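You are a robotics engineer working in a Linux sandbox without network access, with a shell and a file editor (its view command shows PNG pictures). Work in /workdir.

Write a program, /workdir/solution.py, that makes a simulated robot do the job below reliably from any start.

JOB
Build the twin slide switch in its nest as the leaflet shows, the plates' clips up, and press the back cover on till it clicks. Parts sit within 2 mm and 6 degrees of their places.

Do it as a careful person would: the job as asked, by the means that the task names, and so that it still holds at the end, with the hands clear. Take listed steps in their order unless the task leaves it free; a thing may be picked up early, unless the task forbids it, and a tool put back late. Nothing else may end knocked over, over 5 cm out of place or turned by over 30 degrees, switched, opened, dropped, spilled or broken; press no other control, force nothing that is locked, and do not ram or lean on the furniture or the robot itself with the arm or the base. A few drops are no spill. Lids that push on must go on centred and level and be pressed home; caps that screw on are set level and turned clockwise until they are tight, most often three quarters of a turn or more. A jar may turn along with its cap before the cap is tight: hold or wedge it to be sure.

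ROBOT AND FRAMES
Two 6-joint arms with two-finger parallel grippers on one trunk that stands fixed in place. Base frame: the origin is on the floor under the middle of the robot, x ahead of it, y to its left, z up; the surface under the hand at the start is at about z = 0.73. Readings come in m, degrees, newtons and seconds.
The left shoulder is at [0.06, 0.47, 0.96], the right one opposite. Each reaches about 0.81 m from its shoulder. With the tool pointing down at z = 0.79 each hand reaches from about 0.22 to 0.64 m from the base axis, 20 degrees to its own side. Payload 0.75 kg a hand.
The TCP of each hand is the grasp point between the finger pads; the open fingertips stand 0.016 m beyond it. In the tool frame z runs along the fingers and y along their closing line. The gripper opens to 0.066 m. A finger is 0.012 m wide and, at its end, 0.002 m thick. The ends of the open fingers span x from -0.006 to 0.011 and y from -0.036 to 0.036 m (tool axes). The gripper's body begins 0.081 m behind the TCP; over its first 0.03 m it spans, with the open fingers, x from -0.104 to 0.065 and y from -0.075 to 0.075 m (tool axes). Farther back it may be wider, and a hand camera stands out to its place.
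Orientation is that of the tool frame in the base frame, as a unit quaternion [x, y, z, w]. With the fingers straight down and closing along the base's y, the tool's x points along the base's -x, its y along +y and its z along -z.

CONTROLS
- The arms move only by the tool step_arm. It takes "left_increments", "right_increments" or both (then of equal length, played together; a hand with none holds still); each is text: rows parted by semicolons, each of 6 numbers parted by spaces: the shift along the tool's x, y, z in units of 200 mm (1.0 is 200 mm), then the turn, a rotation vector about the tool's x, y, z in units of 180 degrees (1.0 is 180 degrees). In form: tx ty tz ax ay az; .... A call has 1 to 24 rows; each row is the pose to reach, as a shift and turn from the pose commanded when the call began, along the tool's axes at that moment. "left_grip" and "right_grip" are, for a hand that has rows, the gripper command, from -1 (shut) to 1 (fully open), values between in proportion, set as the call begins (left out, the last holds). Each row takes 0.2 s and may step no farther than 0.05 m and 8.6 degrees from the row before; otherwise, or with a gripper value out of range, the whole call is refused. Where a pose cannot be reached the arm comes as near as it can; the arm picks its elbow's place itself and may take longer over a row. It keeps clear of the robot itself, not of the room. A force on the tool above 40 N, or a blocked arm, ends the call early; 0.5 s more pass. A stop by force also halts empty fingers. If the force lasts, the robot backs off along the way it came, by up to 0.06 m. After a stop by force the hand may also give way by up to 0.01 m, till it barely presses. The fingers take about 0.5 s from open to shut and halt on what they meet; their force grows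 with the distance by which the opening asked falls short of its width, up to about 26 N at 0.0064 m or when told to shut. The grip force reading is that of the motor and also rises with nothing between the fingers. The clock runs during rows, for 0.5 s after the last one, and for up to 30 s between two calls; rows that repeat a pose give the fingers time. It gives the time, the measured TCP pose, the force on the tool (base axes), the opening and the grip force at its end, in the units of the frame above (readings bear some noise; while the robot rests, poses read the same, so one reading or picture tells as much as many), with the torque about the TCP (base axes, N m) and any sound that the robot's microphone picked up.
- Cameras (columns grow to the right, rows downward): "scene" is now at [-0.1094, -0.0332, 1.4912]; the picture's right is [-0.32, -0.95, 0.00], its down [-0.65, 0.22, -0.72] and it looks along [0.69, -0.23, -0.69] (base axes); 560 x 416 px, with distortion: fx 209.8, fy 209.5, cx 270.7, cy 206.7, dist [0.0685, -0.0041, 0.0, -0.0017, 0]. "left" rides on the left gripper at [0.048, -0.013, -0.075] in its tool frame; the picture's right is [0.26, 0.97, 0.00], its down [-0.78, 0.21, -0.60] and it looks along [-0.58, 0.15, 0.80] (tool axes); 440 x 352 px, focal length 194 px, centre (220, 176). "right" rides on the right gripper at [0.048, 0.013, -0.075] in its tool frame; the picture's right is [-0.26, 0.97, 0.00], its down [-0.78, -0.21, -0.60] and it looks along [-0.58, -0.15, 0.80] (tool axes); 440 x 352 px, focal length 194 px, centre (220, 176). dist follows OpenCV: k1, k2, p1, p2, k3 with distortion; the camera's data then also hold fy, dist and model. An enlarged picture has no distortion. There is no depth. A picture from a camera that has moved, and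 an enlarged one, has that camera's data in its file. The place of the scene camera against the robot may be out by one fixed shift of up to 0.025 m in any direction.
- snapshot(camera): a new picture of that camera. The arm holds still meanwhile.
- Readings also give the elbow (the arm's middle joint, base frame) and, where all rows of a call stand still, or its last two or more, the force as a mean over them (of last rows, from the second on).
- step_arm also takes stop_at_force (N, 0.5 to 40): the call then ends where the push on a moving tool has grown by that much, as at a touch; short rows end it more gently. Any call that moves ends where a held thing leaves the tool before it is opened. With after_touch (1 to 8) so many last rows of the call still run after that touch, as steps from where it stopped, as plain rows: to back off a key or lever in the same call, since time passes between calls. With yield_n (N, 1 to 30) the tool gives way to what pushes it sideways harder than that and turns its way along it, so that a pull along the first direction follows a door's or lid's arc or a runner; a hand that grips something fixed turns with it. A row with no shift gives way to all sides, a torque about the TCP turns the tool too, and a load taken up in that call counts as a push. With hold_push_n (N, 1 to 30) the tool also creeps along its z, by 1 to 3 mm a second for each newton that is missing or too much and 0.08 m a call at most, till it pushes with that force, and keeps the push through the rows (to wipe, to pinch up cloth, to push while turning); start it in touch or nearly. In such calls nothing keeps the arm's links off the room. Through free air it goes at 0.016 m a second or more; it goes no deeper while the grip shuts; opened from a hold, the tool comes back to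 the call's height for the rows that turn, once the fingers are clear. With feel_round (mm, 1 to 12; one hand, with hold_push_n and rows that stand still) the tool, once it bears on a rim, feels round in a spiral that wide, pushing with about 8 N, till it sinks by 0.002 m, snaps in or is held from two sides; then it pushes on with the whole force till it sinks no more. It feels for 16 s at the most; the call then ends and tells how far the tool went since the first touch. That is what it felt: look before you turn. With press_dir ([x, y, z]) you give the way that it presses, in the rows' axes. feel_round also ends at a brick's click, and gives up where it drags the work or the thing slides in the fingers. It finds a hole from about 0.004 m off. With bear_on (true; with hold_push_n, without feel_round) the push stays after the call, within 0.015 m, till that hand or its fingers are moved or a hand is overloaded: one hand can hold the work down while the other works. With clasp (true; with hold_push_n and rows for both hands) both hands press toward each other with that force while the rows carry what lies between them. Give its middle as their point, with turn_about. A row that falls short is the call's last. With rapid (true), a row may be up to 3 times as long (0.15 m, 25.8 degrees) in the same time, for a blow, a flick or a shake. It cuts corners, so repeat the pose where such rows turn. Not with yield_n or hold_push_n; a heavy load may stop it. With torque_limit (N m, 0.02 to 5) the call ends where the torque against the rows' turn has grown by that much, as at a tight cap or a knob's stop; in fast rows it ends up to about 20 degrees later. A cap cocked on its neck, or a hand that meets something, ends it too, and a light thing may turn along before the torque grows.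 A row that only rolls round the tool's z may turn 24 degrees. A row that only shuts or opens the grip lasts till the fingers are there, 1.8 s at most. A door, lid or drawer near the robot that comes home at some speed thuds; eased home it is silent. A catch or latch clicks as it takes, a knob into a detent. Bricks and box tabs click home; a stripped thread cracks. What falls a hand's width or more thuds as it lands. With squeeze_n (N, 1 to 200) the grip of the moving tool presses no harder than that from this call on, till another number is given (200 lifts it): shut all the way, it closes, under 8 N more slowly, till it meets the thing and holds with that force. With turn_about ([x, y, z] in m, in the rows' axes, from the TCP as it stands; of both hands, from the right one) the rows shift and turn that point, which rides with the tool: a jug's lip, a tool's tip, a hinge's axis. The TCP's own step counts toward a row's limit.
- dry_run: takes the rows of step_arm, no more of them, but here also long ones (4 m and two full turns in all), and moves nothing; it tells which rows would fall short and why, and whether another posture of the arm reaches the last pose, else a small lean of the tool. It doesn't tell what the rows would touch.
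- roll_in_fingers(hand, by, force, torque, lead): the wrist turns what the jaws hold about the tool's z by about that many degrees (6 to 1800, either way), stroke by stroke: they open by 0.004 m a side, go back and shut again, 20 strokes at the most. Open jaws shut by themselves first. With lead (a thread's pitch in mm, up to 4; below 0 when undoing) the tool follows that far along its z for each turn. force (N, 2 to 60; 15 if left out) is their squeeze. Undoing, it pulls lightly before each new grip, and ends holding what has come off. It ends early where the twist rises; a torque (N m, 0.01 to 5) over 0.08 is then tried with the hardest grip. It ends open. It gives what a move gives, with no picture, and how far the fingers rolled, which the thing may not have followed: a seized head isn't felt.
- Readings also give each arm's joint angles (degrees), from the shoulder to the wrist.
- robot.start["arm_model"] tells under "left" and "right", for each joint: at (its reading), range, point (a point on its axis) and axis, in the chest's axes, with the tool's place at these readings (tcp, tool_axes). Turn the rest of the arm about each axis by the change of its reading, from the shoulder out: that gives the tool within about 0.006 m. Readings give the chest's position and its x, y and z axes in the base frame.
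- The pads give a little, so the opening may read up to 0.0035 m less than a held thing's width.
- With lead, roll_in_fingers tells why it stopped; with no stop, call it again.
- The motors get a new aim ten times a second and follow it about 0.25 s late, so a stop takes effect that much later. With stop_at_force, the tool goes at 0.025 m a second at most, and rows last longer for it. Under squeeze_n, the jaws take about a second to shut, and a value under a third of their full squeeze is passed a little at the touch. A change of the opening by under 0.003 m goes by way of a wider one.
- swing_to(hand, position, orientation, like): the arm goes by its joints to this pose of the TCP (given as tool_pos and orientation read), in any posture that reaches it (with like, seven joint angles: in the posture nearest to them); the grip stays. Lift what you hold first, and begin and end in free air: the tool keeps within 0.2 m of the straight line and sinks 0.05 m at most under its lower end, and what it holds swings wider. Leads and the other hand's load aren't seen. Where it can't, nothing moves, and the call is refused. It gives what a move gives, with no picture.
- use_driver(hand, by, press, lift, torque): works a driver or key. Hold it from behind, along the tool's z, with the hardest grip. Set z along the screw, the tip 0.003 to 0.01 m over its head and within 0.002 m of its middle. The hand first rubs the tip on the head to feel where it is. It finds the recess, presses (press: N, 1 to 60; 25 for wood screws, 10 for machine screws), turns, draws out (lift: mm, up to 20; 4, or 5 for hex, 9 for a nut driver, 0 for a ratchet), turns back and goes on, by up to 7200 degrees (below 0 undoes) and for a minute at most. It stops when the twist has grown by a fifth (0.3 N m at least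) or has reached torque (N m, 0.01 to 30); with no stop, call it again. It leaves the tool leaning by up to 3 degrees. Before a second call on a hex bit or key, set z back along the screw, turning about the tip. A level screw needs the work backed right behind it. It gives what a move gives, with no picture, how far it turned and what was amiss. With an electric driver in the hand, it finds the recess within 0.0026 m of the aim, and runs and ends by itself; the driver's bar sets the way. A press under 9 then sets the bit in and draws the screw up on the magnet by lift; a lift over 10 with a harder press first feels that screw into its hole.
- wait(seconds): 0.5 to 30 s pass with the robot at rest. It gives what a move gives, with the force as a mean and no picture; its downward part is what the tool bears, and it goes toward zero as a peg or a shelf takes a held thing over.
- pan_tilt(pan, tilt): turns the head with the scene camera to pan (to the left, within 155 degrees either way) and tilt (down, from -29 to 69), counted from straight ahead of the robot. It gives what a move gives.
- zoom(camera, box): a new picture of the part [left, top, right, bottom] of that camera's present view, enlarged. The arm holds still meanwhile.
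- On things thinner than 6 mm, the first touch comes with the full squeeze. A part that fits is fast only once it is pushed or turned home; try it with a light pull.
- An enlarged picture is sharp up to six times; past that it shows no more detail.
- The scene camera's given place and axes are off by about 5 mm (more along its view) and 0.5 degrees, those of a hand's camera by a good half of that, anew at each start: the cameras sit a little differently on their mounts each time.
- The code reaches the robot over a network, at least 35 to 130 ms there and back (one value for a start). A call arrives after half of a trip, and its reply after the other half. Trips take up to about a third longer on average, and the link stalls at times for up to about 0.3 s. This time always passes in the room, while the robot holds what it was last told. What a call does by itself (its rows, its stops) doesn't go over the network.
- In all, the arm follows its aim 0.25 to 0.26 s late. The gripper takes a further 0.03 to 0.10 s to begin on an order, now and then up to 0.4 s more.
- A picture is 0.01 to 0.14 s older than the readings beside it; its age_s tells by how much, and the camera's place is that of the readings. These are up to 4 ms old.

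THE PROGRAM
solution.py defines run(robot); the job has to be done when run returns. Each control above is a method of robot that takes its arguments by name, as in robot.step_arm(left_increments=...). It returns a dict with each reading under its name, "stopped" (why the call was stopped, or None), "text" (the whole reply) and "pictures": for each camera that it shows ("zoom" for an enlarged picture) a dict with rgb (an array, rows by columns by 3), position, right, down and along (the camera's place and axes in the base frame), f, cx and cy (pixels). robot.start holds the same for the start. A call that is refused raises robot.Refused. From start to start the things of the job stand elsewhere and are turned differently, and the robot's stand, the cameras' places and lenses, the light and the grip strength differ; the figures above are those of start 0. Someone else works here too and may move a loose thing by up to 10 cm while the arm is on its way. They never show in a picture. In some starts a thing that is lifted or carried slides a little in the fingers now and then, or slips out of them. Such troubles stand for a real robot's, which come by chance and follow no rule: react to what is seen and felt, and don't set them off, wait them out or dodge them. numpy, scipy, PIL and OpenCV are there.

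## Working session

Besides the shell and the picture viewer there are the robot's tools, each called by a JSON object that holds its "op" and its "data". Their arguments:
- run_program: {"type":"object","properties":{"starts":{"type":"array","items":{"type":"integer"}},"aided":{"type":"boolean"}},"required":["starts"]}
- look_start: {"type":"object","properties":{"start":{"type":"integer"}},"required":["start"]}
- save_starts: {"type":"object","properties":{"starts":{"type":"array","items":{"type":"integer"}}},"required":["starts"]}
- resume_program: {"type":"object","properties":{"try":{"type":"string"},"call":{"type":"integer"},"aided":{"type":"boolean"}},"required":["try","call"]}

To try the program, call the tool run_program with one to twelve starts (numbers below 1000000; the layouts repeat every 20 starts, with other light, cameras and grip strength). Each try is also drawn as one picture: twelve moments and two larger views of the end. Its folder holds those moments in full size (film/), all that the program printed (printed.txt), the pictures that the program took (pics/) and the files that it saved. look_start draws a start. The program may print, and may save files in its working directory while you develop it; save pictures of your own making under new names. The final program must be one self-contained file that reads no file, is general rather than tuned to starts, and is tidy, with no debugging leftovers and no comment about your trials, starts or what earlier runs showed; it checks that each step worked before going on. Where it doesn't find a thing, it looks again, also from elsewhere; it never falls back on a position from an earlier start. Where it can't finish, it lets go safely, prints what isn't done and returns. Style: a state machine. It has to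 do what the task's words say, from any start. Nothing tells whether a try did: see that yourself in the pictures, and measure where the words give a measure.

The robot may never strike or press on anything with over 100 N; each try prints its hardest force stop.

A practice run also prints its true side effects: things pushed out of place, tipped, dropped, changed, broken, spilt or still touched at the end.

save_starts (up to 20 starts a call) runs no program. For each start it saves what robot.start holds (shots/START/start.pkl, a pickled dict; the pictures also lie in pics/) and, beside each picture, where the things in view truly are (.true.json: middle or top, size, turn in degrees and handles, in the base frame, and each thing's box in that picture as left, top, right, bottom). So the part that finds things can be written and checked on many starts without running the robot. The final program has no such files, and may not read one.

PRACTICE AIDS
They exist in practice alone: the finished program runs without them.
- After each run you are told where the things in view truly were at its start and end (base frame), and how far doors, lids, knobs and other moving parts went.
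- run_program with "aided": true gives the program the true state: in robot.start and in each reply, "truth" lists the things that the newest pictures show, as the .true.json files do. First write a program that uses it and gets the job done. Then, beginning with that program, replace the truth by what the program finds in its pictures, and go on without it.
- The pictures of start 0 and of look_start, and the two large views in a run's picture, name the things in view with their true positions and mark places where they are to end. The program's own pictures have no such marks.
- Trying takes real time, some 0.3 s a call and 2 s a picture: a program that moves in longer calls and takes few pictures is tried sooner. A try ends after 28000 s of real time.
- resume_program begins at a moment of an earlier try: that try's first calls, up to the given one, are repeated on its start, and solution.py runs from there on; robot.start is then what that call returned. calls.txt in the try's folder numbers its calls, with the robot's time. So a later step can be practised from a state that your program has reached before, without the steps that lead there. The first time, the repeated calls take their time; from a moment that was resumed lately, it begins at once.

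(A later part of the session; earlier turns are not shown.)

```bash
cd /workdir && cat src/p5*.py
```

```text
# ---------------------------------------------------------------- kinds of things and their grasps

# Where to grip, in a part's frame (mm): the closing line, the width there, the point that the fingers
# aim at, how low and how far past that point their tips may go, the range of leans (degrees, counted
# toward the camera's side), and a cost.
Hold = namedtuple('Hold', 'closing width aim floor depth leans cost')


class Kind:
    """A kind of thing: its looks, the ways it can lie (tilts in degrees) and a table of grasps."""

    def __init__(self, name, shape, colour, tilts=((0, 0),), holds=()):
        self.name, self.shape, self.colour = name, shape, colour
        self.rests = [self.grounded(turn(np.r_[tilt, 0] * DEG) @ shift(-shape.centre), 0) for tilt in tilts]
        grasps = []
        for hold in holds:
            for lean, flip in product(np.arange(hold.leans[0], hold.leans[1] + 1, 5) * DEG, (1, -1)):
                along = np.cross(flip * hold.closing, Z) * np.sin(lean) - Z * np.cos(lean)
                room = (hold.aim[2] - hold.floor) * MM - Fingers.HALF_WIDTH * abs(np.sin(lean))
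                depth = min(room / max(np.cos(lean), 0.01), hold.depth * MM) if abs(lean) < 60 * DEG else hold.depth * MM
                pose = shift(np.array(hold.aim) * MM + depth * along)
                pose[:3, :3] = np.array([np.cross(flip * hold.closing, along), flip * hold.closing, along]).T
                grasps.append((pose @ shift(-Fingers.TIP), hold.width * MM, hold.cost))
        if grasps:
            self.grasps, self.widths, self.costs = map(np.array, zip(*grasps))

    def grounded(self, pose, height):
        """The pose, raised or lowered till the lowest corner has this height."""
        return shift((height - apply(pose, self.shape.corners)[..., 2].min()) * Z) @ pose

    def lying(self, spot, rests=None, step=15):
        """Poses at a spot, for each way of lying and each heading."""
        return [shift(spot) @ turn(heading * DEG * Z) @ rest for rest in (self.rests if rests is None else rests)
                for heading in range(0, 180 if rest[2, 2] > 0.99 else 360, step)]

    def levelled(self, pose):
        """The pose, turned into the nearest way of lying if there is one within a few degrees."""
        ups = [(rest @ flip)[2, :3] for rest in self.rests for flip in (np.eye(4), HALF_TURN)]
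        up = pose[:3, :3] @ max(ups, key=lambda u: u @ pose[2, :3])
        return turn(np.cross(up, Z), apply(pose, self.shape.centre)) @ pose if up[2] > np.cos(9 * DEG) else pose


class Thing:
    """A thing on the map. Its slack says how far off its pose may be (mm, degrees)."""

    def __init__(self, kind, pose):
        self.kind, self.pose = kind, pose
        self.slack = np.array([6, 6, 0.7, 0.4, 0.4, 3])

    @property
    def centre(self):
        return apply(self.pose, self.kind.shape.centre)

    @property
    def body(self):
        return self.kind.shape, self.pose


SLIDER_TILTS = ((0, 0), (0, 40), (90, 0), (180, 0))
SLIDER_HOLDS = (Hold(Y, 16.8, (0, 0, 22), 15.5, 6, (-80, 80), 0), Hold(Y, 16.8, (0, 0, 25), 17.5, 6, (-30, 30), 2),
                Hold(X, 42, (0, 0, 19), 13, 3, (-140, 140), 1))
THE_NEST = Kind('nest', NEST, 'pale')
THE_RACK = Kind('rack', RACK, 'brown')
THE_HOLDER = Kind('holder', HOLDER, 'brown')
THE_FRAME = Kind('frame', FRAME, 'dark', holds=[Hold(X, 54, (0, 0, 14), 7, 7, (-45, 45), 0)])
RED_SLIDER = Kind('red slider', SLIDER, 'red', SLIDER_TILTS, SLIDER_HOLDS)
GREEN_SLIDER = Kind('green slider', SLIDER, 'green', SLIDER_TILTS, SLIDER_HOLDS)
A_PLATE = Kind('switch plate', PLATE, 'pale', ((0, 0), (39, 0)),
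               (Hold(Y, 16.9, (0, 0, 4.5), 0.3, 4.2, (-35, 35), 0), Hold(X, 37.2, (0, 0, 2.4), 0.3, 2.1, (-55, 55), 1)))
A_TERMINAL = Kind('terminal block', TERMINAL, 'brown', ((0, 0), (90, 0)),
                  (Hold(Y, 16.8, (0, 0, 5), 1, 4, (-45, 45), 0), Hold(X, 46.8, (0, 0, 4.2), 1, 3, (-100, 100), 1)))
THE_COVER = Kind('back cover', COVER, 'pale', holds=[Hold(X, 58.6, (0, 0, 17), 11, 6, (5, 45), 0)])

# The leaflet's steps: each part's seat across the nest and over its foot, the heights at which the part
# enters and may be let go, and how far it may lie off its seat along the channels (mm).
# The nest's y points away from the robot, and a plate's x toward its clip.
Step = namedtuple('Step', 'kind across height entry release play')
STEPS = (Step(THE_FRAME, 0, 15.8, 18.8, 15.8, 1.9),
         Step(RED_SLIDER, 18, 5.6, 22.4, 15.5, 1.4), Step(GREEN_SLIDER, -18, 5.6, 22.4, 15.5, 1.4),
         Step(A_PLATE, 18, 27.6, 36.4, 27.6, 1.5), Step(A_PLATE, -18, 27.6, 36.4, 27.6, 1.5),
         Step(A_TERMINAL, 18, 33, 36.4, 33, 1.6), Step(A_TERMINAL, -18, 33, 36.4, 33, 1.6),
         Step(THE_COVER, 0, 21.4, 36.4, 22, 1.9))


def clip_first(picture, pose):
    """A plate's pose, turned so that its x points toward the end with the clip."""
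    patch = np.dstack([*np.meshgrid(np.linspace(3, 15, 20), np.linspace(-5, 5, 12)), np.full((12, 20), 4.8)]) * MM
    return max((pose, pose @ HALF_TURN), key=lambda T: sample(picture.smooth, picture.pixels(apply(T, patch))).std((0, 1)).sum())


# ---------------------------------------------------------------- the map of the bench

class Bench:
    """What the scene camera has found on the bench, and how high things stand everywhere."""
    CORNER, CELLS = np.array([0.12, -0.66]), (720, 1320)
    GRID = CORNER + np.dstack(np.mgrid[:CELLS[0]:2, :CELLS[1]:2]) * MM

    def __init__(self, robot):
        self.robot = robot
        self.fixtures, self.seated, self.loose = [], [], []
        self.camera, self.overview, self.close_ups = None, None, {}
        self.clutter = np.zeros(self.CELLS, np.float32)
        self.mat = np.ones(self.GRID.shape[:2], bool)

    @property
    def things(self):
        return self.fixtures + self.seated + self.loose

    def bodies(self, without=None):
        return [thing.body for thing in self.things if thing is not without]

    def close_up(self, spot):
        """The enlarged picture of the patch of bench that the spot lies in."""
        patch = min(product((0.33, 0.55), (-0.36, -0.12, 0.12, 0.36)), key=lambda middle: norm(middle - spot[:2]))
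        if patch not in self.close_ups:
            self.close_ups[patch] = zoom(self.robot, 'scene', self.camera, cube(np.r_[patch, BENCH], 30 * MM))
        return self.close_ups[patch]

    def from_above(self, image, height):
        return sample(image, self.overview.pixels(np.dstack([self.GRID, np.full(self.GRID.shape[:2], BENCH + height)])))

    def blobs(self, kind):
        """Spots where the overview shows the kind's colour, the likeliest first."""
        overview = self.overview
        known = [thing.body for thing in self.things if thing not in self.fixtures or thing.kind.colour == kind.colour]
        colour = self.from_above(overview.colour(kind.colour) * ~overview.silhouette(known, 1), kind.shape.centre[2] + 4 * MM)
        ground = self.from_above(np.maximum(overview.colour('mat'), overview.silhouette(self.bodies(), 1)), 0)
        size = kind.shape.radius / (5 * MM)
        score = cv2.GaussianBlur(colour, (0, 0), size) - cv2.GaussianBlur(colour, (0, 0), size * 2)
        score *= ramp(cv2.GaussianBlur(ground, (0, 0), size * 3), 0.3, 0.3)
        score *= np.all(np.abs(self.GRID - (0.45, 0)) < (0.26, 0.54), 2)
        peaks = (score == cv2.dilate(score, np.ones((int(size) * 4 + 1,) * 2, np.uint8))) & (score > 0.04)
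        return self.GRID[peaks][np.argsort(-score[peaks])]

    def find(self, kind):
        """Looks closely at the likeliest spots for one more thing of a kind."""
        best, least = None, 0.45
        for x, y in self.blobs(kind)[:8]:
            spot = np.array([x, y, self.ground(x, y)])
            picture = self.close_up(spot)
            found = search(picture, kind.shape, kind.colour, kind.lying(spot), 12 * MM + kind.shape.radius / 4,
                           (20, 20, 12, 2, 2, 10), self.bodies())
            thing = Thing(kind, kind.levelled(clip_first(picture, found.pose) if kind is A_PLATE else found.pose))
            height = kind.grounded(thing.pose, spot[2])[2, 3] - thing.pose[2, 3] + thing.centre[2]
            thing.pose = shift(picture.ground(picture.pixels(thing.centre), height) - thing.centre) @ thing.pose
            if found.quality > least and all(norm(thing.centre - other.centre) > 12 * MM for other in self.loose):
                best, least = thing, found.quality
            if least > 0.7:
                break
        return [best] if best else []

    def survey(self, kinds, pan):
        """Maps the fixtures, one loose thing for each of the kinds, and whatever else is in the way."""
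        self.robot.pan_tilt(pan=pan, tilt=50)
        self.camera = Picture(self.robot.snapshot(camera='scene')['pictures']['scene']).pose
        overview = zoom(self.robot, 'scene', self.camera, [(x, y, BENCH) for x in (0.35, 0.7) for y in (-0.5, 0.5)])
        self.overview, self.close_ups, self.loose = overview, {}, []
        if not self.fixtures:
            self.fixtures = self.find(THE_NEST)
        for kind in (THE_RACK, THE_HOLDER):
            if self.fixtures and kind not in [thing.kind for thing in self.fixtures]:
                self.fixtures += self.find(kind)
        for thing in self.fixtures:
            thing.pose = max((thing.pose, thing.pose @ HALF_TURN), key=lambda T: T[0, 1])
        for kind in sorted(kinds, key=lambda kind: -kind.shape.radius):
            self.loose += self.find(kind)
        free = cv2.medianBlur(np.maximum(overview.colour('mat'), overview.silhouette(self.bodies(), 3)), 5)
        self.mat = self.from_above(free, 0) > 0.4
        solid, clutter = np.maximum.accumulate(self.mat), np.zeros(self.mat.shape, np.float32)
        for height in np.array([2, 8, 16, 26, 40, 60, 90, 130, 200]) * MM:
            solid = solid & (self.from_above(free, height) < 0.4)
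            clutter[solid] = height
        self.clutter = cv2.resize(clutter, self.CELLS[::-1], interpolation=cv2.INTER_NEAREST)

    @property
    def nest(self):
        return self.fixtures[0]

    def support(self, point, margin=0.0):
        """The fixture under a point, if any."""
        for thing in self.fixtures:
            if np.all(np.abs(apply(inverse(thing.pose), point))[:2] < thing.kind.shape.high.max(0)[:2] + margin):
                return thing

    def move(self, thing, pose):
        """Corrects a thing's pose, along with those of the things on it."""
        riders = [other for other in self.seated + self.loose if self.support(other.centre) is thing]
        correction = pose @ inverse(thing.pose)
        for other in [thing] + riders:
            other.pose = correction @ other.pose

    def ground(self, x, y):
        """The height of the bench or of a fixture's top at a spot."""
        thing = self.support((x, y, BENCH))
        if thing is None:
            return BENCH
        shape, local = thing.kind.shape, apply(inverse(thing.pose), (x, y, BENCH))
        under = np.all((shape.low - 2 * MM < local)[:, :2] & (local < shape.high + 2 * MM)[:, :2], 1)
        return BENCH + shape.high[under, 2].max(initial=0)

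    def relief(self, without=None):
        """The heights of the known things over the bench, on a grid of millimetres."""
        heights = np.zeros(self.CELLS, np.float32)
        boxes = [corners for shape, pose in self.bodies(without) for corners in apply(pose, shape.corners)]
        for corners in sorted(boxes, key=lambda c: c[:, 2].max()):
            cells = np.round((corners[:, :2] - self.CORNER)[:, ::-1] / MM * 8).astype(np.int32)
            cv2.fillConvexPoly(heights, cv2.convexHull(cells), float(corners[:, 2].max() - BENCH), shift=3)
        return heights

    def free_spots(self, without):
        """Bare spots on the mat within reach of both arms, of the left and of the right."""
        bare = self.mat & (self.relief(without)[::2, ::2] == 0)
        room = np.minimum(cv2.distanceTransform(bare.astype(np.uint8), cv2.DIST_L2, 5) * 2 * MM, 70 * MM)
        return [np.r_[self.GRID.reshape(-1, 2)[np.argmax(room - 0.2 * norm(self.GRID - wish))], BENCH]
                for wish in ((0.33, 0), (0.38, 0.2), (0.38, -0.2))]


# ---------------------------------------------------------------- planning

def hand_points():
    """Points on the shut hand in the tool frame: x, y, z, the finger's side, and the room they need."""
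    rows = [(x, side * y, 16 - back, side, 0.05 * back) for side in (-1, 1) for back in (0, 4, 8, 13, 20, 30, 45, 65)
            for x in (-1.8 - 0.367 * back, 3, 8 + 0.198 * back) for y in (0.1 * back, 1.5 + 0.45 * back)]
    rows += [(x, y, -81, 0, 6) for x in (-25, 25) for y in (-75, -50, 50, 75)]
    rows += [(x, y, -81, 0, 6) for x in (-104, -80, -55, 45, 65) for y in (-28, 0, 28)]
    rows += [(x, y, z, 0, 6) for z in (-125, -200) for x, y in ((-104, 0), (65, 0), (0, -75), (0, 75))]
    return np.array(rows) * [MM, MM, MM, 1, MM]


def pointing(offset):
    """Poses of the tool, with all headings, leans and rolls, that bring a point of its frame to the origin."""
    return np.array([turn(heading * DEG * Z) @ turn((180 + lean) * DEG * Y) @ turn(roll * DEG * Z) @ shift(-offset)
                     for heading in range(0, 360, 20) for lean in range(5, 50, 5) for roll in range(0, 360, 30)])


class Space:
    """The room that a hand has among the things on the bench and before the robot's own deck."""
    HAND = hand_points()
    DECK_EDGE, DECK_HEIGHT = 0.21, 0.13

    def __init__(self, bench, without=None):
        relief = bench.relief(without)
        relief[:int((self.DECK_EDGE - bench.CORNER[0]) / MM)] = self.DECK_HEIGHT
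        self.close, self.near, self.far = (cv2.dilate(heights, cv2.getStructuringElement(cv2.MORPH_ELLIPSE, (size, size)))
                                           for heights, size in ((relief, 3), (relief, 9), (np.maximum(relief, bench.clutter), 21)))
        self.clutter = bench.clutter

    def depths(self, points, poses, maps):
        """How deep the points of the tool lie under each map, at each pose (mm)."""
        world = points @ np.swapaxes(poses[:, :3, :3], 1, 2) + poses[:, None, :3, 3]
        u, v = np.clip(np.round((world[..., :2] - Bench.CORNER) / MM).astype(int), 0, np.array(Bench.CELLS) - 1).T
        return [(BENCH + heights[u, v].T - world[..., 2]) / MM for heights in maps]

    def cost(self, arm, poses, gaps):
        """What it costs the arm to come down onto each pose with the fingers that far apart."""
        cost = arm.strain(poses)
        able = np.isfinite(cost)
        points = self.HAND[:, :3] + np.broadcast_to(gaps, cost.shape)[able][:, None, None] / 2 * self.HAND[:, 3:4] * Y
        close, near, clutter = (np.maximum((depth + self.HAND[:, 4] / MM).max(1), 0)
                                for depth in self.depths(points, poses[able], (self.close, self.near, self.clutter)))
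        cost[able] += np.where(close < 4, 3 * close, np.inf) + 0.15 * np.minimum(near, 8) + 0.2 * np.minimum(clutter, 40)
        return cost

    def path(self, arm, target):
        """A way to a pose through free air: by the joints, lifted and drawn in as far as is needed."""
        start, goal = arm.q, arm.joints(target)[0]
        count = 3 + int(np.max(np.abs(goal - start) / DEG / (2.8, 3, 5, 6, 6, 6.5)))
        shares = np.interp(np.arange(1, count + 1), (0, 1, count - 1, count), (0, 0.5 / (count - 1), 1 - 0.5 / (count - 1), 1))
        direct = np.array([arm.true(start + share * (goal - start)) for share in shares])
        inward = (arm.shoulder - direct[:, :3, 3]) * [1, 1, 0]
        hump = np.minimum(2 * np.sin(np.pi * shares), 1)[:, None]
        points = np.r_[self.HAND[:, :3] + arm.gap / 2 * self.HAND[:, 3:4] * Y, cube(15 * MM * Z, 25 * MM)]
        options = []
        for lift, pull in product((0, 20, 45, 80), (10, 50, 100)):
            path = direct.copy()
            path[:, :3, 3] += hump * (lift * Z + pull * inward / norm(inward)[:, None]) * MM
            crowding = np.maximum(self.depths(points, path, [self.far])[0].max(1) + 15, 0).sum()
            options.append((crowding + 30 * np.isinf(arm.strain(path)).sum() + 0.1 * (lift + pull), path))
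        return list(min(options, key=lambda option: option[0])[1])


Pick = namedtuple('Pick', 'cost arm pose grasp width opening')


class Route:
    """The cheapest ways to get a part to its seat, if need be by laying it down and gripping it anew."""
    REGRASP = 4.0

    def __init__(self, bench, arms, part, seats):
        self.arms, self.kind, self.seats = arms, part.kind, np.reshape(seats, (-1, 4, 4))
        self.space = Space(bench, part)
        kind = part.kind
        stable = [rest for rest in kind.rests if rest[2, 2] > 0.99 or abs(rest[2, 2]) < 0.01]
        self.stops = np.array([pose @ flip for spot in bench.free_spots(part) for pose in kind.lying(spot, stable[:1], 30)
                               for flip in (np.eye(4), HALF_TURN)] + kind.lying(bench.free_spots(part)[0], stable[1:], 30))
        at_stop = np.array([self.space.cost(arm, self.stops[:, None] @ kind.grasps, kind.widths + 10 * MM) for arm in arms])
        at_seat = np.array([self.seat_costs(arm, kind.grasps, kind.widths).min(0, initial=np.inf) for arm in arms])
        self.from_stop = np.where(self.stops[:, 2, 2] > 0.99, 100.0 if len(seats) else 0.0, np.inf)
        for _ in range(3):
            self.onward = np.minimum(at_seat, (at_stop + self.REGRASP + self.from_stop[:, None]).min(1))
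            self.from_stop = np.minimum(self.from_stop, (at_stop + kind.costs + self.onward[:, None]).min((0, 2)))

    def seat_costs(self, arm, grasps, widths):
        """Only a grip on the part's sides, or one on a frame or cover, leaves the fingers room at the seat."""
        fits = widths <= self.kind.widths.min() + MM
        return np.where(fits, 1.5 * self.space.cost(arm, self.seats[:, None] @ grasps, widths + 4 * MM), np.inf)

    def best_pick(self, pose, present=None, doubt=0):
        """The best grasp of the part where it lies, with a liking for the present arm and its pose."""
        kind, picks = self.kind, []
        for (arm, onward), slant, room in product(zip(self.arms, self.onward), (0, -7, 7), (12, 6)):
            poses = pose @ kind.grasps @ turn(slant * DEG * X, Fingers.TIP) @ shift(-0.06 * abs(slant) * MM * Z)
            openings = np.minimum(kind.widths + room * MM, Arm.OPEN)
            costs = (self.space.cost(arm, poses, openings) + kind.costs + onward + 0.9 * abs(slant) + 0.15 * (12 - room)
                     + np.where(np.abs((pose @ kind.grasps)[:, 2, 1]) < 0.26, 0, np.inf))
            if present is not None:
                turned = np.array([angle(T, present.pose) for T in poses])
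                costs += np.minimum(turned / (20 * DEG), 1.5) if arm is present else 2
            k = costs.argmin()
            picks.append(Pick(costs[k] + doubt, arm, poses[k], kind.grasps[k], kind.widths[k], openings[k]))
        return min(picks, key=lambda pick: pick.cost)

    def destination(self, arm, grasp, width, may_seat=True):
        """Where a part that is held like this should go: its pose there, and whether that is its seat."""
        at_seat = self.seat_costs(arm, grasp[None], width)[:, 0] + (0 if may_seat else np.inf)
        at_stop = self.space.cost(arm, self.stops @ grasp, width + 10 * MM) + self.REGRASP + self.from_stop
        costs = np.r_[at_seat, at_stop]
        if np.isinf(costs).all():
            raise Trouble(f'there is no place for the {self.kind.name} as it is held')
        return np.r_[self.seats, self.stops][costs.argmin()], costs.argmin() < len(at_seat)
```

```bash
cd /workdir && cat src/p6*.py; cat src/devhook.py src/devjob.py; cat /tmp/x.py
```

```text
# ---------------------------------------------------------------- the job

class Job:
    """The state machine. Each state is a method that returns the next state, or None at the end."""
    HOVER = 55 * MM
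    PATIENCE = 60
    GOOD = 0.45
    # Where the tries at a seat aim, relative to its middle (mm).
    AIMS = ((0, 0), (0, 0), (0, 0.9), (0, -0.9), (1, 0), (-1, 0))

    def __init__(self, robot):
        self.robot, self.bench = robot, Bench(robot)
        self.arms = [Arm(robot, side) for side in ('left', 'right')]
        self.steps, self.effort, self.tries = list(STEPS), 0, 0
        self.arm = self.part = self.route = self.pick = self.grasp = self.goal = None
        self.oriented = self.clicked = False

    def run(self, state):
        while state:
            self.effort += 1
            if self.effort > self.PATIENCE + 10 * (self.grasp is not None):
                state = self.give_up
            enter(self, state)  #DBG
            try:
                state = state()
            except (Trouble, self.robot.Refused) as trouble:
                print(trouble)
                dbg('TROUBLE', trouble)  #DBG
                state = None if state in (self.give_up, self.finish) else self.recover

    # states: getting to know the bench

    def prepare(self):
        for arm in self.arms:
            arm.relax()
            if not arm.calibrate():
                self.park(arm)
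                arm.calibrate()
        return self.survey

    def survey(self):
        """Maps the bench with the arms out of the way, if need be with the head turned another way."""
        self.use(None)
        for pan in (0, 15, -15):
            self.bench.survey([step.kind for step in self.steps], pan)
            dbg('  found', *['%s%s' % (t.kind.name[:3], np.round(t.centre / MM).astype(int)) for t in self.bench.things])  #DBG
            if self.bench.fixtures and any(thing.kind is self.steps[0].kind for thing in self.bench.loose):
                return self.choose if self.oriented else self.orient
        print(f'the {self.steps[0].kind.name if self.bench.fixtures else "nest"} is nowhere to be seen')
        return self.give_up

    def orient(self):
        """Lets each hand look at two fixtures, so that its arm learns its biases."""
        self.oriented = True
        bench, space, views = self.bench, Space(self.bench), pointing(np.array([-15, 0, 85]) * MM)
        for arm in self.arms:
            costs = np.array([space.cost(arm, shift(thing.centre) @ views, Arm.OPEN) for thing in bench.fixtures])
            costs[1:] += 3
            for k in [k for k in np.argsort(costs.min(1))[:2] if np.isfinite(costs[k].min())]:
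                self.use(arm)
                arm.glide(space.path(arm, shift(bench.fixtures[k].centre) @ views[costs[k].argmin()]))
                self.sight(arm.look(self.surroundings(bench.fixtures[k])), bench.fixtures[k])
        return self.choose

    # states: taking a part

    def choose(self):
        """Decides on the next part: one that lies astray in the nest, else the one that the leaflet asks for."""
        bench, step = self.bench, self.steps[0]
        strays = [thing for thing in bench.loose if bench.support(thing.centre) is bench.nest]
        parts = strays or [thing for thing in bench.loose if thing.kind is step.kind]
        if not parts:
            return self.survey
        routes = [Route(bench, self.arms, part, self.seats(step.release) if part.kind is step.kind else []) for part in parts]
        picks = [min(route.best_pick(part.pose), route.best_pick(above(part.pose, 20 * MM), doubt=50), key=attrgetter('cost'))
                 for route, part in zip(routes, parts)]
        self.pick, self.route, self.part = min(zip(picks, routes, parts), key=lambda option: option[0].cost)
        dbg('  part', self.part.kind.name, 'pick', show_pick(self.pick))  #DBG
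        if np.isinf(self.pick.cost):
            raise Trouble(f'no hand can get at the {self.part.kind.name}')
        return self.approach

    def approach(self):
        """Takes a hand over the part and finds the part with that hand's camera."""
        arm = self.use(self.pick.arm)
        arm.glide(Space(self.bench).path(arm, above(self.pick.pose, self.HOVER)), **arm.grip(Arm.OPEN))
        if not self.locate():
            return self.survey
        self.pick = self.route.best_pick(self.part.pose, arm)
        dbg('  pick', show_pick(self.pick))  #DBG
        if np.isinf(self.pick.cost):
            return self.choose
        return self.grip if self.pick.arm is arm and angle(self.pick.pose, arm.pose) < 25 * DEG else self.approach

    def grip(self):
        """Comes close, measures the part once more and shuts the fingers on it."""
        arm, part, pick, kind = self.arm, self.part, self.pick, self.part.kind
        planned, spread = inverse(part.pose) @ pick.pose, (3, 3, 0.8, 0.6, 0.6, 3)
        arm.line(above(pick.pose, 20 * MM), **arm.grip(pick.opening))
        picture = arm.look(cube(part.centre, 0.7 * kind.shape.radius + 6 * MM))
        found = search(picture, kind.shape, kind.colour, [part.pose], 6 * MM, spread, self.around(part))
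        found = measure(picture, kind.shape, kind.colour, found.pose, spread, self.around(part))
        dbg('  low look q %.2f' % found.quality, difference(found.pose, part.pose) / UNITS)  #DBG
        if found.quality < self.GOOD:
            arm.rise(self.HOVER - 20 * MM)
            return self.approach
        part.pose = found.pose
        arm.lower_to(part.pose @ planned)
        arm.relax()
        # The jaws will centre the part and square it up; the rest of the miss stays.
        nominal, centre = inverse(pick.grasp), shift(kind.shape.centre)
        miss = difference(inverse(arm.pose) @ part.pose @ centre, nominal @ centre) * (1, 0, 1, 0, 1, 0)
        self.grasp = inverse(shift(miss[:3]) @ turn(miss[3:], apply(nominal, kind.shape.centre)) @ nominal)
        arm.jaws(0)
        dbg('  gap', arm.gap / MM, 'of', pick.width / MM)  #DBG
        if not self.holds():
            raise Trouble(f'the fingers missed the {kind.name}')
        return self.lift

    def lift(self):
        arm, part = self.arm, self.part
        self.bench.loose.remove(part)
        self.tries = 0
        arm.rise(self.HOVER)
        self.measure_grasp(arm.look(apply(self.held, part.kind.shape.corners * 1.3)), 1.0)
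        return self.carry

    def carry(self):
        """Takes the part to over its seat, or to a free spot if it can't be seated as it is held."""
        arm, bench = self.arm, self.bench
        may_seat = self.tries < len(self.AIMS) and self.effort < self.PATIENCE
        self.goal, to_seat = self.route.destination(arm, self.grasp, self.pick.width, may_seat)
        top = max(apply(thing.pose, thing.kind.shape.corners)[..., 2].max() for thing in [bench.nest] + bench.seated)
        arm.glide(Space(bench).path(arm, above(self.goal @ self.grasp, top + 22 * MM - self.goal[2, 3] if to_seat else 30 * MM)))
        return self.align if to_seat else self.set_down

    def set_down(self):
        """Stands the part on the bench, to be taken again in another way."""
        arm, part = self.arm, self.part
        self.measure_grasp(arm.look(apply(self.held, part.kind.shape.corners * 1.3)), 0.7)
        arm.lower_to(above(self.goal @ self.grasp, 6 * MM))
        arm.touch_down(16 * MM)
        gap = apply(self.held, part.kind.shape.corners)[..., 2].min() - BENCH
        dbg('  FELT bench at %.1f' % (gap / MM))  #DBG
        part.pose = part.kind.grounded(part.kind.levelled(self.held), BENCH)
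        self.let_go(12 * MM)
        self.bench.loose.append(part)
        return self.choose

    # states: seating a part

    def align(self):
        """Brings the part to just over its seat, with the nest and the part in one picture."""
        arm, step = self.arm, self.steps[0]
        self.tries += 1
        self.sight_nest()
        arm.line(self.seat(step.entry + 22) @ self.grasp)
        arm.lower_to(self.seat(step.entry + 4) @ self.grasp, learn=0.6)
        self.sight_nest()
        return self.insert

    def insert(self):
        """Lowers the part till it is held up, and lets go only if that is deep enough."""
        arm, step = self.arm, self.steps[0]
        aside = shift(np.r_[self.AIMS[(self.tries - 1) % len(self.AIMS)], 0] * MM)
        arm.lower_to(self.seat(step.entry + 1) @ aside @ self.grasp)
        arm.touch_down((step.entry + 1 - step.release + 4.5) * MM)
        height = (self.held[2, 3] - self.seat(step.release)[2, 3]) / MM
        dbg('  FELT %.1f' % height, difference(inverse(self.seat(step.release)) @ self.held, np.eye(4)) / UNITS)  #DBG
        if height > 1.8:
            arm.rise((step.entry - step.release - height + 22) * MM)
            return self.align if self.tries < len(self.AIMS) else self.carry
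        self.part.pose = self.seat(step.height)
        self.let_go(5 * MM)
        return self.inspect

    def inspect(self):
        """Checks by a picture that the part sits in its place. If not, it counts as loose again."""
        step, part, kind = self.steps[0], self.part, self.part.kind
        picture = self.sight_nest()
        seat = self.seat(step.height)
        found = measure(picture, kind.shape, kind.colour, seat, (2, 2, 0.5, 0.5, 0.5, 3), self.around(part))
        miss = np.abs(difference(inverse(seat) @ found.pose, np.eye(4)) / UNITS)
        dbg('  SEATED', kind.name, 'q %.2f' % found.quality, difference(inverse(seat) @ found.pose, np.eye(4)) / UNITS)  #DBG
        part.pose = found.pose
        if found.quality < 0.4 or np.any(miss > (step.play, 1.6, 3, 6, 6, 4)):
            print(f'the {kind.name} does not sit right')
            self.bench.loose.append(part)
            return self.choose
        self.bench.seated.append(part)
        self.steps.pop(0)
        self.effort = self.tries = 0
        return self.choose if self.steps else self.press

    def press(self):
        """Pushes on the middle of the cover with the shut fingers, ever harder, till it clicks."""
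        bench, space, cover = self.bench, Space(self.bench), self.bench.seated[-1]
        self.tries += 1
        poses = shift(apply(cover.pose, 26 * MM * Z)) @ pointing(Fingers.TIP)
        costs = np.array([space.cost(arm, above(poses, 8 * MM), 0) + np.maximum(arm.joints(poses)[0][:, 1] / DEG - 56, 0)
                          + 3 * (1 + poses[:, 2, 2]) for arm in self.arms])
        side, k = np.unravel_index(costs.argmin(), costs.shape)
        arm, touch = self.use(self.arms[side]), inverse(cover.pose) @ poses[k]
        arm.glide(space.path(arm, above(poses[k], 35 * MM)))
        self.sight_nest()
        arm.line(above(cover.pose @ touch, 25 * MM), **arm.grip(0))
        arm.lower_to(above(cover.pose @ touch, 4 * MM))
        arm.touch_down(14 * MM)
        q = arm.q
        for force in range(4, 37, 4):
            arm.press(q, force)
            dbg('  PRESS', force, difference(arm.pose, arm.true(q)) / UNITS, arm.reply[arm.side + '_contact_force'], arm.reply['text'].split('time_s')[0], [k for k in arm.reply if k not in self.robot.start])  #DBG
            if 'click' in arm.reply['text']:
                self.clicked = True
                break
        arm.relax()
        arm.rise(45 * MM)
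        return self.finish

    def finish(self):
        self.use(None)

    # states: mishaps

    def recover(self):
        """Gets the hand clear after a step that didn't work, and goes on with the part if it is still held."""
        arm = self.arm
        if self.grasp is not None and self.part not in self.bench.loose and self.holds():
            self.tries += 1
            arm.rise(20 * MM)
            return self.carry
        if self.grasp is not None:
            self.let_go(12 * MM)
        elif arm and arm.pose[2, 3] < BENCH + 0.1:
            arm.rise(45 * MM)
        return self.survey if self.steps else self.press

    def give_up(self):
        print('Not done:', ', '.join([f'seating the {step.kind.name}' for step in self.steps] + ['pressing the cover home']))
        if self.grasp is not None:
            self.arm.lower_to(above(self.arm.pose, -self.arm.RUN_UP))
            self.arm.touch_down(self.arm.pose[2, 3] - BENCH)
            self.let_go(12 * MM)
        self.use(None)

    # the hands

    def use(self, arm):
        """Makes an arm the working one and parks the other."""
        for other in self.arms:
            if other is not arm:
                self.park(other)
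        self.arm = arm
        return arm

    def park(self, arm):
        target = shift(0.22, np.sign(arm.shoulder[1]) * 0.55, 1.0) @ turn(np.pi * Y)
        if norm(arm.pose[:3, 3] - target[:3, 3]) > 0.08:
            arm.glide(Space(self.bench).path(arm, target))

    def holds(self):
        return -4.5 * MM < self.arm.gap - self.pick.width < 2.5 * MM

    @property
    def held(self):
        return self.arm.pose @ inverse(self.grasp)

    def let_go(self, room):
        arm = self.arm
        arm.relax()
        arm.jaws(self.pick.width + room)
        self.grasp = None
        arm.rise(45 * MM)

    def seats(self, height):
        """The poses in which the step's part is right, at some height (mm). A plate follows its slider."""
        step, seated = self.steps[0], self.bench.seated
        base = above(seated[0].pose, -STEPS[0].height * MM) if seated else self.bench.nest.pose
        along = apply(inverse(base), seated[-2].centre)[0] if step.kind is A_PLATE else 0
        seat = base @ shift(along, step.across * MM, height * MM)
        return [seat] if step.kind is A_PLATE else [seat, seat @ HALF_TURN]

    def seat(self, height):
        return min(self.seats(height), key=lambda pose: angle(pose, self.goal))

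    # the hands' cameras

    def around(self, thing):
        """Whatever may hide a thing from the hand's camera."""
        held = [] if self.grasp is None else [(self.part.kind.shape, self.held)]
        return [self.arm.fingers()] + held + self.bench.bodies(thing)

    def spread(self, thing):
        """How far from its place on the map the hand's camera may see a thing (mm, degrees)."""
        return np.hypot(self.arm.spread(thing.centre), thing.slack)

    def leeway(self, thing):
        return min(2.5 * self.spread(thing)[:2].max() + 4, 40) * MM

    def surroundings(self, thing):
        corners = apply(thing.pose, thing.kind.shape.corners.reshape(-1, 3))
        return np.concatenate([corners + 0.7 * self.leeway(thing) * way for way in (X, -X, Y, -Y)])

    def adopt(self, picture, thing, found, known):
        """Corrects the arm by a sighting of a large thing that lies level, and then the thing by the picture."""
        arm, kind, centre = self.arm, thing.kind, shift(thing.kind.shape.centre)
        if not arm.learn(found.pose @ centre, known @ centre, found.doubt + np.diag((thing.slack * UNITS) ** 2)):
            return False
        seen = arm.pose @ arm.camera @ inverse(picture.pose) @ found.pose
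        picture.pose = arm.pose @ arm.camera
        self.bench.move(thing, fit(picture, kind.shape, kind.colour, seen, thing.slack, self.around(thing), 1.2, known).pose)
        return True

    def sight(self, picture, fixture):
        """Finds a fixture in the hand's picture, and makes the arm, the map and the picture agree on it."""
        kind, spread = fixture.kind, self.spread(fixture)
        known = kind.grounded(kind.levelled(fixture.pose), BENCH)
        poses = [above(known, rise * spread[2] * MM) @ turn(twist * spread[5] * DEG * Z) for rise in (0, -1, 1) for twist in (0, -1, 1)]
        found = search(picture, kind.shape, kind.colour, poses, self.leeway(fixture), 2.5 * spread, self.around(fixture))
        dbg('  fixture', kind.name, 'q %.2f seen %.2f' % found[1:3], 'spread', spread)  #DBG
        if found.quality < 0.25 or not self.adopt(picture, fixture, found, known):
            self.arm.doubt *= 1.5
            return False
        fixture.slack = np.array([0.7, 0.7, 0.6, 0.3, 0.3, 0.4])
        return True

    def sight_nest(self):
        """Measures the nest, the frame in it and the part in the fingers, all in one picture."""
        arm, bench = self.arm, self.bench
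        held = np.empty((0, 3)) if self.grasp is None else apply(self.held, self.part.kind.shape.corners.reshape(-1, 3) * 1.1)
        picture = arm.look(np.r_[self.surroundings(bench.nest), held])
        if self.grasp is not None:
            self.measure_grasp(picture, 0.5)
        if not self.sight(picture, bench.nest):
            raise Trouble('the hand camera cannot make out the nest')
        if bench.seated:
            frame = bench.seated[0]
            found = fit(picture, FRAME, 'dark', frame.pose, (0.5, 0.5, 0.05, 0.05, 0.05, 0.8), self.around(frame), 1.5)
            dbg('  frame q %.2f' % found.quality, difference(inverse(bench.nest.pose) @ found.pose, np.eye(4)) / UNITS)  #DBG
            correction = found.pose @ inverse(frame.pose)
            for thing in bench.seated:
                thing.pose = correction @ thing.pose
        return picture

    def locate(self):
        """Finds the part in the hand's picture, however it lies."""
        arm, part, kind = self.arm, self.part, self.part.kind
        fixture = self.bench.support(part.centre, 8 * MM)
        points = cube(part.centre, 0.7 * (self.leeway(part) + kind.shape.radius))
        picture = arm.look(np.r_[points, self.surroundings(fixture)] if fixture else points)
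        levels = [BENCH]
        if fixture:
            self.sight(picture, fixture)
            levels += list(BENCH + np.unique(fixture.kind.shape.high[:, 2]))
        poses = [pose for level in levels for pose in kind.lying(np.r_[part.centre[:2], level])]
        flat = [pose for pose in poses if np.abs(pose[2, :3]).max() > 0.99]
        slanted = [pose for pose in poses if np.abs(pose[2, :3]).max() <= 0.99] + [part.pose]
        spread = np.hypot(arm.spread(part.centre), (20, 20, 0.7, 0.5, 0.5, 10))
        loose = np.hypot(spread, (0, 0, 2, 4, 4, 0))
        options = [search(picture, kind.shape, kind.colour, poses, self.leeway(part), slack, self.around(part), 6)
                   for poses, slack in ((flat, spread), (slanted, loose))]
        found = options[int(options[1].quality > options[0].quality + 0.07)]
        dbg('  located q %.2f (flat %.2f slanted %.2f)' % (found.quality, options[0].quality, options[1].quality), show_pose(found.pose, kind), 'spread', spread[2:5])  #DBG
        if found.quality < self.GOOD:
            return False
        part.pose = clip_first(picture, found.pose) if kind is A_PLATE else found.pose
        return True

    def measure_grasp(self, picture, slack):
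        """Measures where the part sits in the fingers."""
        arm, kind = self.arm, self.part.kind
        if not self.holds():
            raise Trouble(f'the {kind.name} has slipped out of the fingers')
        spread = slack * np.array([1.5, 0.4, 1, 1, 2, 1])
        found = measure(picture, kind.shape, kind.colour, self.held, spread, [arm.fingers()], arm.pose[:3, :3])
        dbg('  in hand q %.2f' % found.quality, 'moved', difference(inverse(arm.pose) @ found.pose @ shift(kind.shape.centre), inverse(self.grasp) @ shift(kind.shape.centre)) / UNITS, 'gap %.1f' % (arm.gap / MM))  #DBG
        self.grasp = inverse(found.pose) @ arm.pose


def run(robot):
    job = Job(robot)
    job.run(job.prepare)


# ================================================================ DEV HOOK (not in the final program)
import pickle as _pk, time as _time, traceback as _tb
np.set_printoptions(precision=2, suppress=True, linewidth=200)
_LOG = {'calls': [], 'fits': [], 'notes': []}
def dbg(*a):
    _LOG['notes'].append((len(_LOG['calls']) - 1, ' '.join(str(x) for x in a)))
class _Logged:
    def __init__(s, robot):
        s._r = robot; s.start = robot.start; s.Refused = robot.Refused
        _LOG['views'] = RESUME[2] if globals().get('RESUME') else {c: dict({k: np.array(p[k]).tolist() for k in ('f', 'cx', 'cy', 'position', 'right', 'down', 'along')}, rgb=np.shape(p['rgb'])) for c, p in robot.start['pictures'].items()}
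        _LOG['calls'].append(('start', {}, {k: v for k, v in robot.start.items() if k != 'pictures'}))
    def __getattr__(s, name):
        if name.startswith('__'): raise AttributeError(name)
        def f(**kw):
            try: r = getattr(s._r, name)(**kw)
            except s.Refused as e:
                dbg('REFUSED', name, e); print('REFUSED', name, e); raise
            _LOG['calls'].append((name, kw, {k: v for k, v in r.items() if k != 'pictures'}))
            for p in r.get('pictures', {}).values(): p['tag'] = len(_LOG['calls']) - 1
            return r
        return f
_pinit = Picture.__init__
def _pi(self, data):
    _pinit(self, data); self.tag = data.get('tag', 0)
Picture.__init__ = _pi
def _sname(sh):
    if isinstance(sh, Fingers): return ('Fingers', 2 * abs(sh.corners[0][0][1]))
    return next((k for k, v in globals().items() if v is sh and k.isupper()), '?')
_fit, _search, _depth = fit, search, [0]
def _rec(kind, picture, shape, pose, r, others):
    _LOG['fits'].append(dict(kind=kind, tag=picture.tag, cam=picture.pose.copy(), shape=_sname(shape), start=pose, pose=r.pose, q=r.quality, seen=r.seen,
                             others=[(_sname(s), T) for s, T in others]))
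def fit(picture, shape, colour, pose, spread, others=(), *a, **k):
    r = _fit(picture, shape, colour, pose, spread, others, *a, **k)
    if not _depth[0]: _rec('fit', picture, shape, pose, r, others)
    return r
def search(picture, shape, colour, poses, radius, spread, others=(), *a, **k):
    _depth[0] += 1
    try: r = _search(picture, shape, colour, poses, radius, spread, others, *a, **k)
    finally: _depth[0] -= 1
    _rec('search', picture, shape, poses[0], r, others)
    return r
_measure = measure
def measure(picture, shape, colour, pose, spread, others=(), *a, **k):
    _depth[0] += 1
    try: r = _measure(picture, shape, colour, pose, spread, others, *a, **k)
    finally: _depth[0] -= 1
    _rec('measure', picture, shape, pose, r, others)
    return r
_run = run
def run(robot):
    try: _run(_Logged(robot))
    except Exception: print(_tb.format_exc()[-900:])
    finally:
        if not globals().get('REPLAY'): _pk.dump(_LOG, open('log.pkl', 'wb'))

import io as _io, zlib as _zl, base64 as _b64
_LOG['states'] = []
class _P(_pk.Pickler):
    def persistent_id(s, o):
        if isinstance(o, _Logged): return 'robot'
        if isinstance(o, Picture): return 'None'
        if isinstance(o, (Kind, Shape, Step)): 
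            if isinstance(o, Step): return 'STEPS[%d]' % STEPS.index(o)
            return next(k for k, v in globals().items() if v is o and k.isupper())
        if type(o).__module__ == __name__ and not isinstance(o, type):
            return None
        if isinstance(o, type) and o.__name__ in globals() and globals()[o.__name__] is o: return o.__name__
def _freeze(job):
    f = _io.BytesIO(); _P(f).dump(job); return _zl.compress(f.getvalue(), 4)
def _thaw(blob, robot):
    u = _pk.Unpickler(_io.BytesIO(_zl.decompress(blob))); u.persistent_load = lambda k: eval(k, globals(), {'robot': robot}); return u.load()
def enter(job, state):
    t = [c[2]['time_s'] for c in _LOG['calls'] if 'time_s' in c[2]][-1]
    dbg(state.__name__.upper(), 't=%.0f' % t)
    if not globals().get('REPLAY'):
        _LOG['states'].append((len(_LOG['calls']) - 1, state.__name__, _freeze(job)))
    stop = globals().get('STOP')
    if stop and stop(job, state): raise SystemError('STOP')
def show_pose(T, kind):
    return '%s yaw %.0f tilt %.0f' % (np.round(apply(T, kind.shape.centre) / MM, 1), np.arctan2(T[1, 0], T[0, 0]) / DEG, np.arccos(min(1, T[2, 2])) / DEG)
def show_pick(p):
    return 'cost %.1f %s lean %.0f (on part %.0f) width %.0f open %.0f q %s' % (p.cost, p.arm.side, np.arccos(-p.pose[2, 2]) / DEG, np.arccos(-p.grasp[2, 2]) / DEG, p.width / MM, p.opening / MM, np.round(p.arm.joints(p.pose)[0] / DEG))
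if globals().get('RESUME'):
    def _run(robot):
        robot.start = dict(robot.start, pictures={c: dict(v, rgb=np.zeros(v['rgb'])) for c, v in RESUME[2].items()})
        job = _thaw(_b64.b64decode(RESUME[1]), robot)
        job.run(getattr(job, RESUME[0]))

STEPS = (STEPS[0], STEPS[-1])
```

{"op": "run_program", "data": {"starts": [10,14,3,8], "aided": true}}

```text
start 10: the program ran to its end; ended at 612 s after 424 calls; force stops 16, the hardest at 45 N; side effects: none; picture: runs/025_start10/film.png
truly, at the start (base frame, m): slide switch frame middle [0.356, 0.07, 0.74], turned 65.0 degrees; green slider middle [0.395, 0.251, 0.742], turned -99.0 degrees; red slider middle [0.465, 0.116, 0.742], turned -77.0 degrees; staked switch plate middle [0.471, -0.105, 0.746], turned -90.0 degrees; terminal block middle [0.619, -0.131, 0.739], turned 12.0 degrees; staked switch plate middle [0.519, -0.105, 0.746], turned -90.0 degrees; terminal block middle [0.341, -0.098, 0.739], turned -150.0 degrees; back cover middle [0.56, -0.28, 0.742], turned -71.0 degrees; nest insert middle [0.465, -0.395, 0.737], turned -94.0 degrees; guide pillar middle [0.65, -0.34, 0.78], turned -90.0 degrees
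truly, at the end (base frame, m): slide switch frame middle [0.49, 0.02, 0.756], turned 90.0 degrees; green slider middle [0.395, 0.251, 0.742], turned -99.0 degrees; red slider middle [0.465, 0.116, 0.742], turned -77.0 degrees; staked switch plate middle [0.471, -0.105, 0.746], turned -90.0 degrees; terminal block middle [0.619, -0.131, 0.739], turned 12.0 degrees; staked switch plate middle [0.519, -0.105, 0.746], turned -90.0 degrees; terminal block middle [0.341, -0.098, 0.739], turned -150.0 degrees; back cover middle [0.49, 0.02, 0.763], turned -90.0 degrees; die spring middle [0.46, -0.695, 0.752], turned -90.0 degrees; nest insert middle [0.465, -0.395, 0.737], turned -94.0 degrees; die spring middle [0.46, -0.76, 0.752], turned -90.0 degrees
the readings are from after the stop); the commanded pose is now the measured one
the left arm was stopped: stopped in row 3 (left hand): the force on the tool passed its limit at 40 N (the readings are from after the stop); the commanded pose is now the measured one
the left arm was stopped: stopped in row 3 (left hand): the force on the tool passed its limit at 41 N (the readings are from after the stop); the commanded pose is now the measured one
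the left arm was stopped: stopped in row 3 (left hand): the force on the tool passed its limit at 40 N (the readings are from after the stop); the commanded pose is now the measured one
the left arm was stopped: stopped in row 3 (left hand): the force on the tool passed its limit at 40 N (the readings are from after the stop); the commanded pose is now the measured one
the left arm was stopped: stopped in row 2 (left hand): the force on the tool passed its limit at 42 N (the readings are from after the stop); the commanded pose is now the measured one
the left arm was stopped: stopped in row 3 (left hand): the force on the tool passed its limit at 41 N (the readings are from after the stop); the commanded pose is now the measured one
the left arm was stopped: stopped in row 3 (left hand): the force on the tool passed its limit at 40 N (the readings are from after the stop); the commanded pose is now the measured one
the left arm was stopped: stopped in row 3 (left hand): the force on the tool passed its limit at 40 N (the readings are from after the stop); the commanded pose is now the measured one
the left arm was stopped: stopped in row 3 (left hand): the force on the tool passed its limit at 40 N (the readings are from after the stop); the commanded pose is now the measured one
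the left arm was stopped: stopped in row 3 (left hand): the force on the tool passed its limit at 42 N (the readings are from after the stop); the commanded pose is now the measured one
the left arm was stopped: stopped in row 2 (left hand): the force on the tool passed its limit at 40 N (the readings are from after the stop); the commanded pose is now the measured one
the left arm was stopped: stopped in row 2 (left hand): the force on the tool passed its limit at 42 N (the readings are from after the stop); the commanded pose is now the measured one
the left arm was stopped: stopped in row 3 (left hand): the force on the tool passed its limit at 45 N (the readings are from after the stop); the commanded pose is now the measured one

start 14: the program ran to its end; ended at 512 s after 359 calls; force stops 5, the hardest at 43 N; side effects: none; picture: runs/025_start14/film.png
truly, at the start (base frame, m): slide switch frame middle [0.571, 0.126, 0.74], turned 164.0 degrees; green slider middle [0.548, 0.382, 0.742], turned 85.0 degrees; red slider middle [0.354, 0.179, 0.742], turned 119.0 degrees; staked switch plate middle [0.471, -0.105, 0.746], turned -90.0 degrees; terminal block middle [0.585, -0.23, 0.739], turned 151.0 degrees; staked switch plate middle [0.519, -0.105, 0.746], turned -90.0 degrees; terminal block middle [0.402, 0.054, 0.739], turned -35.0 degrees; back cover middle [0.351, -0.231, 0.742], turned -23.0 degrees; nest insert middle [0.465, -0.395, 0.737], turned -94.0 degrees
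truly, at the end (base frame, m): slide switch frame middle [0.49, 0.02, 0.756], turned -90.0 degrees; green slider middle [0.548, 0.382, 0.742], turned 85.0 degrees; red slider middle [0.354, 0.179, 0.742], turned 119.0 degrees; staked switch plate middle [0.471, -0.105, 0.746], turned -90.0 degrees; terminal block middle [0.585, -0.23, 0.739], turned 151.0 degrees; staked switch plate middle [0.519, -0.105, 0.746], turned -90.0 degrees; terminal block middle [0.402, 0.054, 0.739], turned -35.0 degrees; back cover middle [0.49, 0.02, 0.763], turned -90.0 degrees; die spring middle [0.46, -0.695, 0.752], turned -90.0 degrees; nest insert middle [0.465, -0.395, 0.737], turned -94.0 degrees; die spring middle [0.46, -0.76, 0.752], turned -90.0 degrees
the left arm was stopped: stopped in row 3 (left hand): the force on the tool passed its limit at 40 N (the readings are from after the stop); the commanded pose is now the measured one
the left arm was stopped: stopped in row 3 (left hand): the force on the tool passed its limit at 40 N (the readings are from after the stop); the commanded pose is now the measured one
the left arm was stopped: stopped in row 2 (left hand): the force on the tool passed its limit at 43 N (the readings are from after the stop); the commanded pose is now the measured one
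the left arm was stopped: stopped in row 2 (left hand): the force on the tool passed its limit at 40 N (the readings are from after the stop); the commanded pose is now the measured one
the left arm was stopped: stopped in row 2 (left hand): the force on the tool passed its limit at 40 N (the readings are from after the stop); the commanded pose is now the measured one

start 3: the program ran to its end; ended at 503 s after 357 calls; force stops 0; side effects: none; picture: runs/025_start3/film.png
truly, at the start (base frame, m): slide switch frame middle [0.59, 0.296, 0.74], turned -119.0 degrees; green slider middle [0.505, 0.08, 0.742], turned -33.0 degrees; red slider middle [0.588, 0.145, 0.742], turned 111.0 degrees; staked switch plate middle [0.47, -0.148, 0.746], turned -83.0 degrees; terminal block middle [0.504, -0.312, 0.739], turned -156.0 degrees; staked switch plate middle [0.519, -0.162, 0.746], turned -88.0 degrees; terminal block middle [0.402, -0.091, 0.739], turned -66.0 degrees; back cover middle [0.304, -0.165, 0.742], turned 137.0 degrees; nest insert middle [0.465, -0.445, 0.737], turned -94.0 degrees; guide pillar middle [0.65, -0.39, 0.78], turned -90.0 degrees; guide pillar middle [0.65, -0.43, 0.78], turned -90.0 degrees
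truly, at the end (base frame, m): slide switch frame middle [0.321, -0.007, 0.74], turned 119.0 degrees; green slider middle [0.505, 0.08, 0.742], turned -33.0 degrees; red slider middle [0.588, 0.145, 0.742], turned 111.0 degrees; staked switch plate middle [0.47, -0.148, 0.746], turned -83.0 degrees; terminal block middle [0.504, -0.312, 0.739], turned -156.0 degrees; staked switch plate middle [0.519, -0.162, 0.746], turned -88.0 degrees; terminal block middle [0.402, -0.091, 0.739], turned -66.0 degrees; back cover middle [0.321, -0.007, 0.747], turned 119.0 degrees; nest insert middle [0.465, -0.445, 0.737], turned -94.0 degrees; die spring middle [0.46, -0.745, 0.752], turned -90.0 degrees; die spring middle [0.46, -0.81, 0.752], turned -90.0 degrees
the back cover does not sit right
the back cover does not sit right
the back cover does not sit right
the back cover does not sit right
the back cover does not sit right
REFUSED swing_to it found no way there; nothing moved
it found no way there; nothing moved
the hand camera cannot make out the nest
the hand camera cannot make out the nest
Not done: seating the back cover, pressing the cover home

start 8: the program ran to its end; ended at 669 s after 464 calls; force stops 20, the hardest at 47 N; side effects: none; picture: runs/025_start8/film.png
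truly, at the start (base frame, m): slide switch frame middle [0.323, -0.017, 0.74], turned 106.0 degrees; green slider middle [0.611, 0.421, 0.742], turned 148.0 degrees; red slider middle [0.476, 0.267, 0.742], turned -11.0 degrees; staked switch plate middle [0.471, -0.005, 0.746], turned -90.0 degrees; terminal block middle [0.395, 0.11, 0.739], turned -141.0 degrees; staked switch plate middle [0.515, -0.004, 0.746], turned -79.0 degrees; terminal block middle [0.57, 0.165, 0.739], turned 132.0 degrees; back cover middle [0.502, -0.136, 0.742], turned 128.0 degrees; nest insert middle [0.465, -0.295, 0.737], turned -94.0 degrees
truly, at the end (base frame, m): slide switch frame middle [0.49, 0.12, 0.756], turned 90.0 degrees; green slider middle [0.611, 0.421, 0.742], turned 148.0 degrees; red slider middle [0.476, 0.267, 0.742], turned -11.0 degrees; staked switch plate middle [0.471, -0.005, 0.746], turned -90.0 degrees; terminal block middle [0.395, 0.11, 0.739], turned -141.0 degrees; staked switch plate middle [0.515, -0.004, 0.746], turned -79.0 degrees; terminal block middle [0.57, 0.165, 0.739], turned 132.0 degrees; back cover middle [0.49, 0.12, 0.763], turned 90.0 degrees; die spring middle [0.46, -0.595, 0.752], turned -90.0 degrees; die spring middle [0.46, -0.66, 0.752], turned -90.0 degrees; nest insert middle [0.465, -0.295, 0.737], turned -94.0 degrees
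the readings are from after the stop); the commanded pose is now the measured one
the left arm was stopped: stopped in row 3 (left hand): the force on the tool passed its limit at 40 N (the readings are from after the stop); the commanded pose is now the measured one
the left arm was stopped: stopped in row 3 (left hand): the force on the tool passed its limit at 43 N (the readings are from after the stop); the commanded pose is now the measured one
the left arm was stopped: stopped in row 3 (left hand): the force on the tool passed its limit at 40 N (the readings are from after the stop); the commanded pose is now the measured one
the left arm was stopped: stopped in row 2 (left hand): the force on the tool passed its limit at 42 N (the readings are from after the stop); the commanded pose is now the measured one
the left arm was stopped: stopped in row 3 (left hand): the force on the tool passed its limit at 40 N (the readings are from after the stop); the commanded pose is now the measured one
the left arm was stopped: stopped in row 3 (left hand): the force on the tool passed its limit at 40 N (the readings are from after the stop); the commanded pose is now the measured one
the left arm was stopped: stopped in row 3 (left hand): the force on the tool passed its limit at 40 N (the readings are from after the stop); the commanded pose is now the measured one
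the left arm was stopped: stopped in row 3 (left hand): the force on the tool passed its limit at 40 N (the readings are from after the stop); the commanded pose is now the measured one
the left arm was stopped: stopped in row 3 (left hand): the force on the tool passed its limit at 44 N (the readings are from after the stop); the commanded pose is now the measured one
the left arm was stopped: stopped in row 3 (left hand): the force on the tool passed its limit at 40 N (the readings are from after the stop); the commanded pose is now the measured one
the left arm was stopped: stopped in row 3 (left hand): the force on the tool passed its limit at 40 N (the readings are from after the stop); the commanded pose is now the measured one
the left arm was stopped: stopped in row 3 (left hand): the force on the tool passed its limit at 40 N (the readings are from after the stop); the commanded pose is now the measured one
the left arm was stopped: stopped in row 2 (left hand): the force on the tool passed its limit at 43 N (the readings are from after the stop); the commanded pose is now the measured one
```

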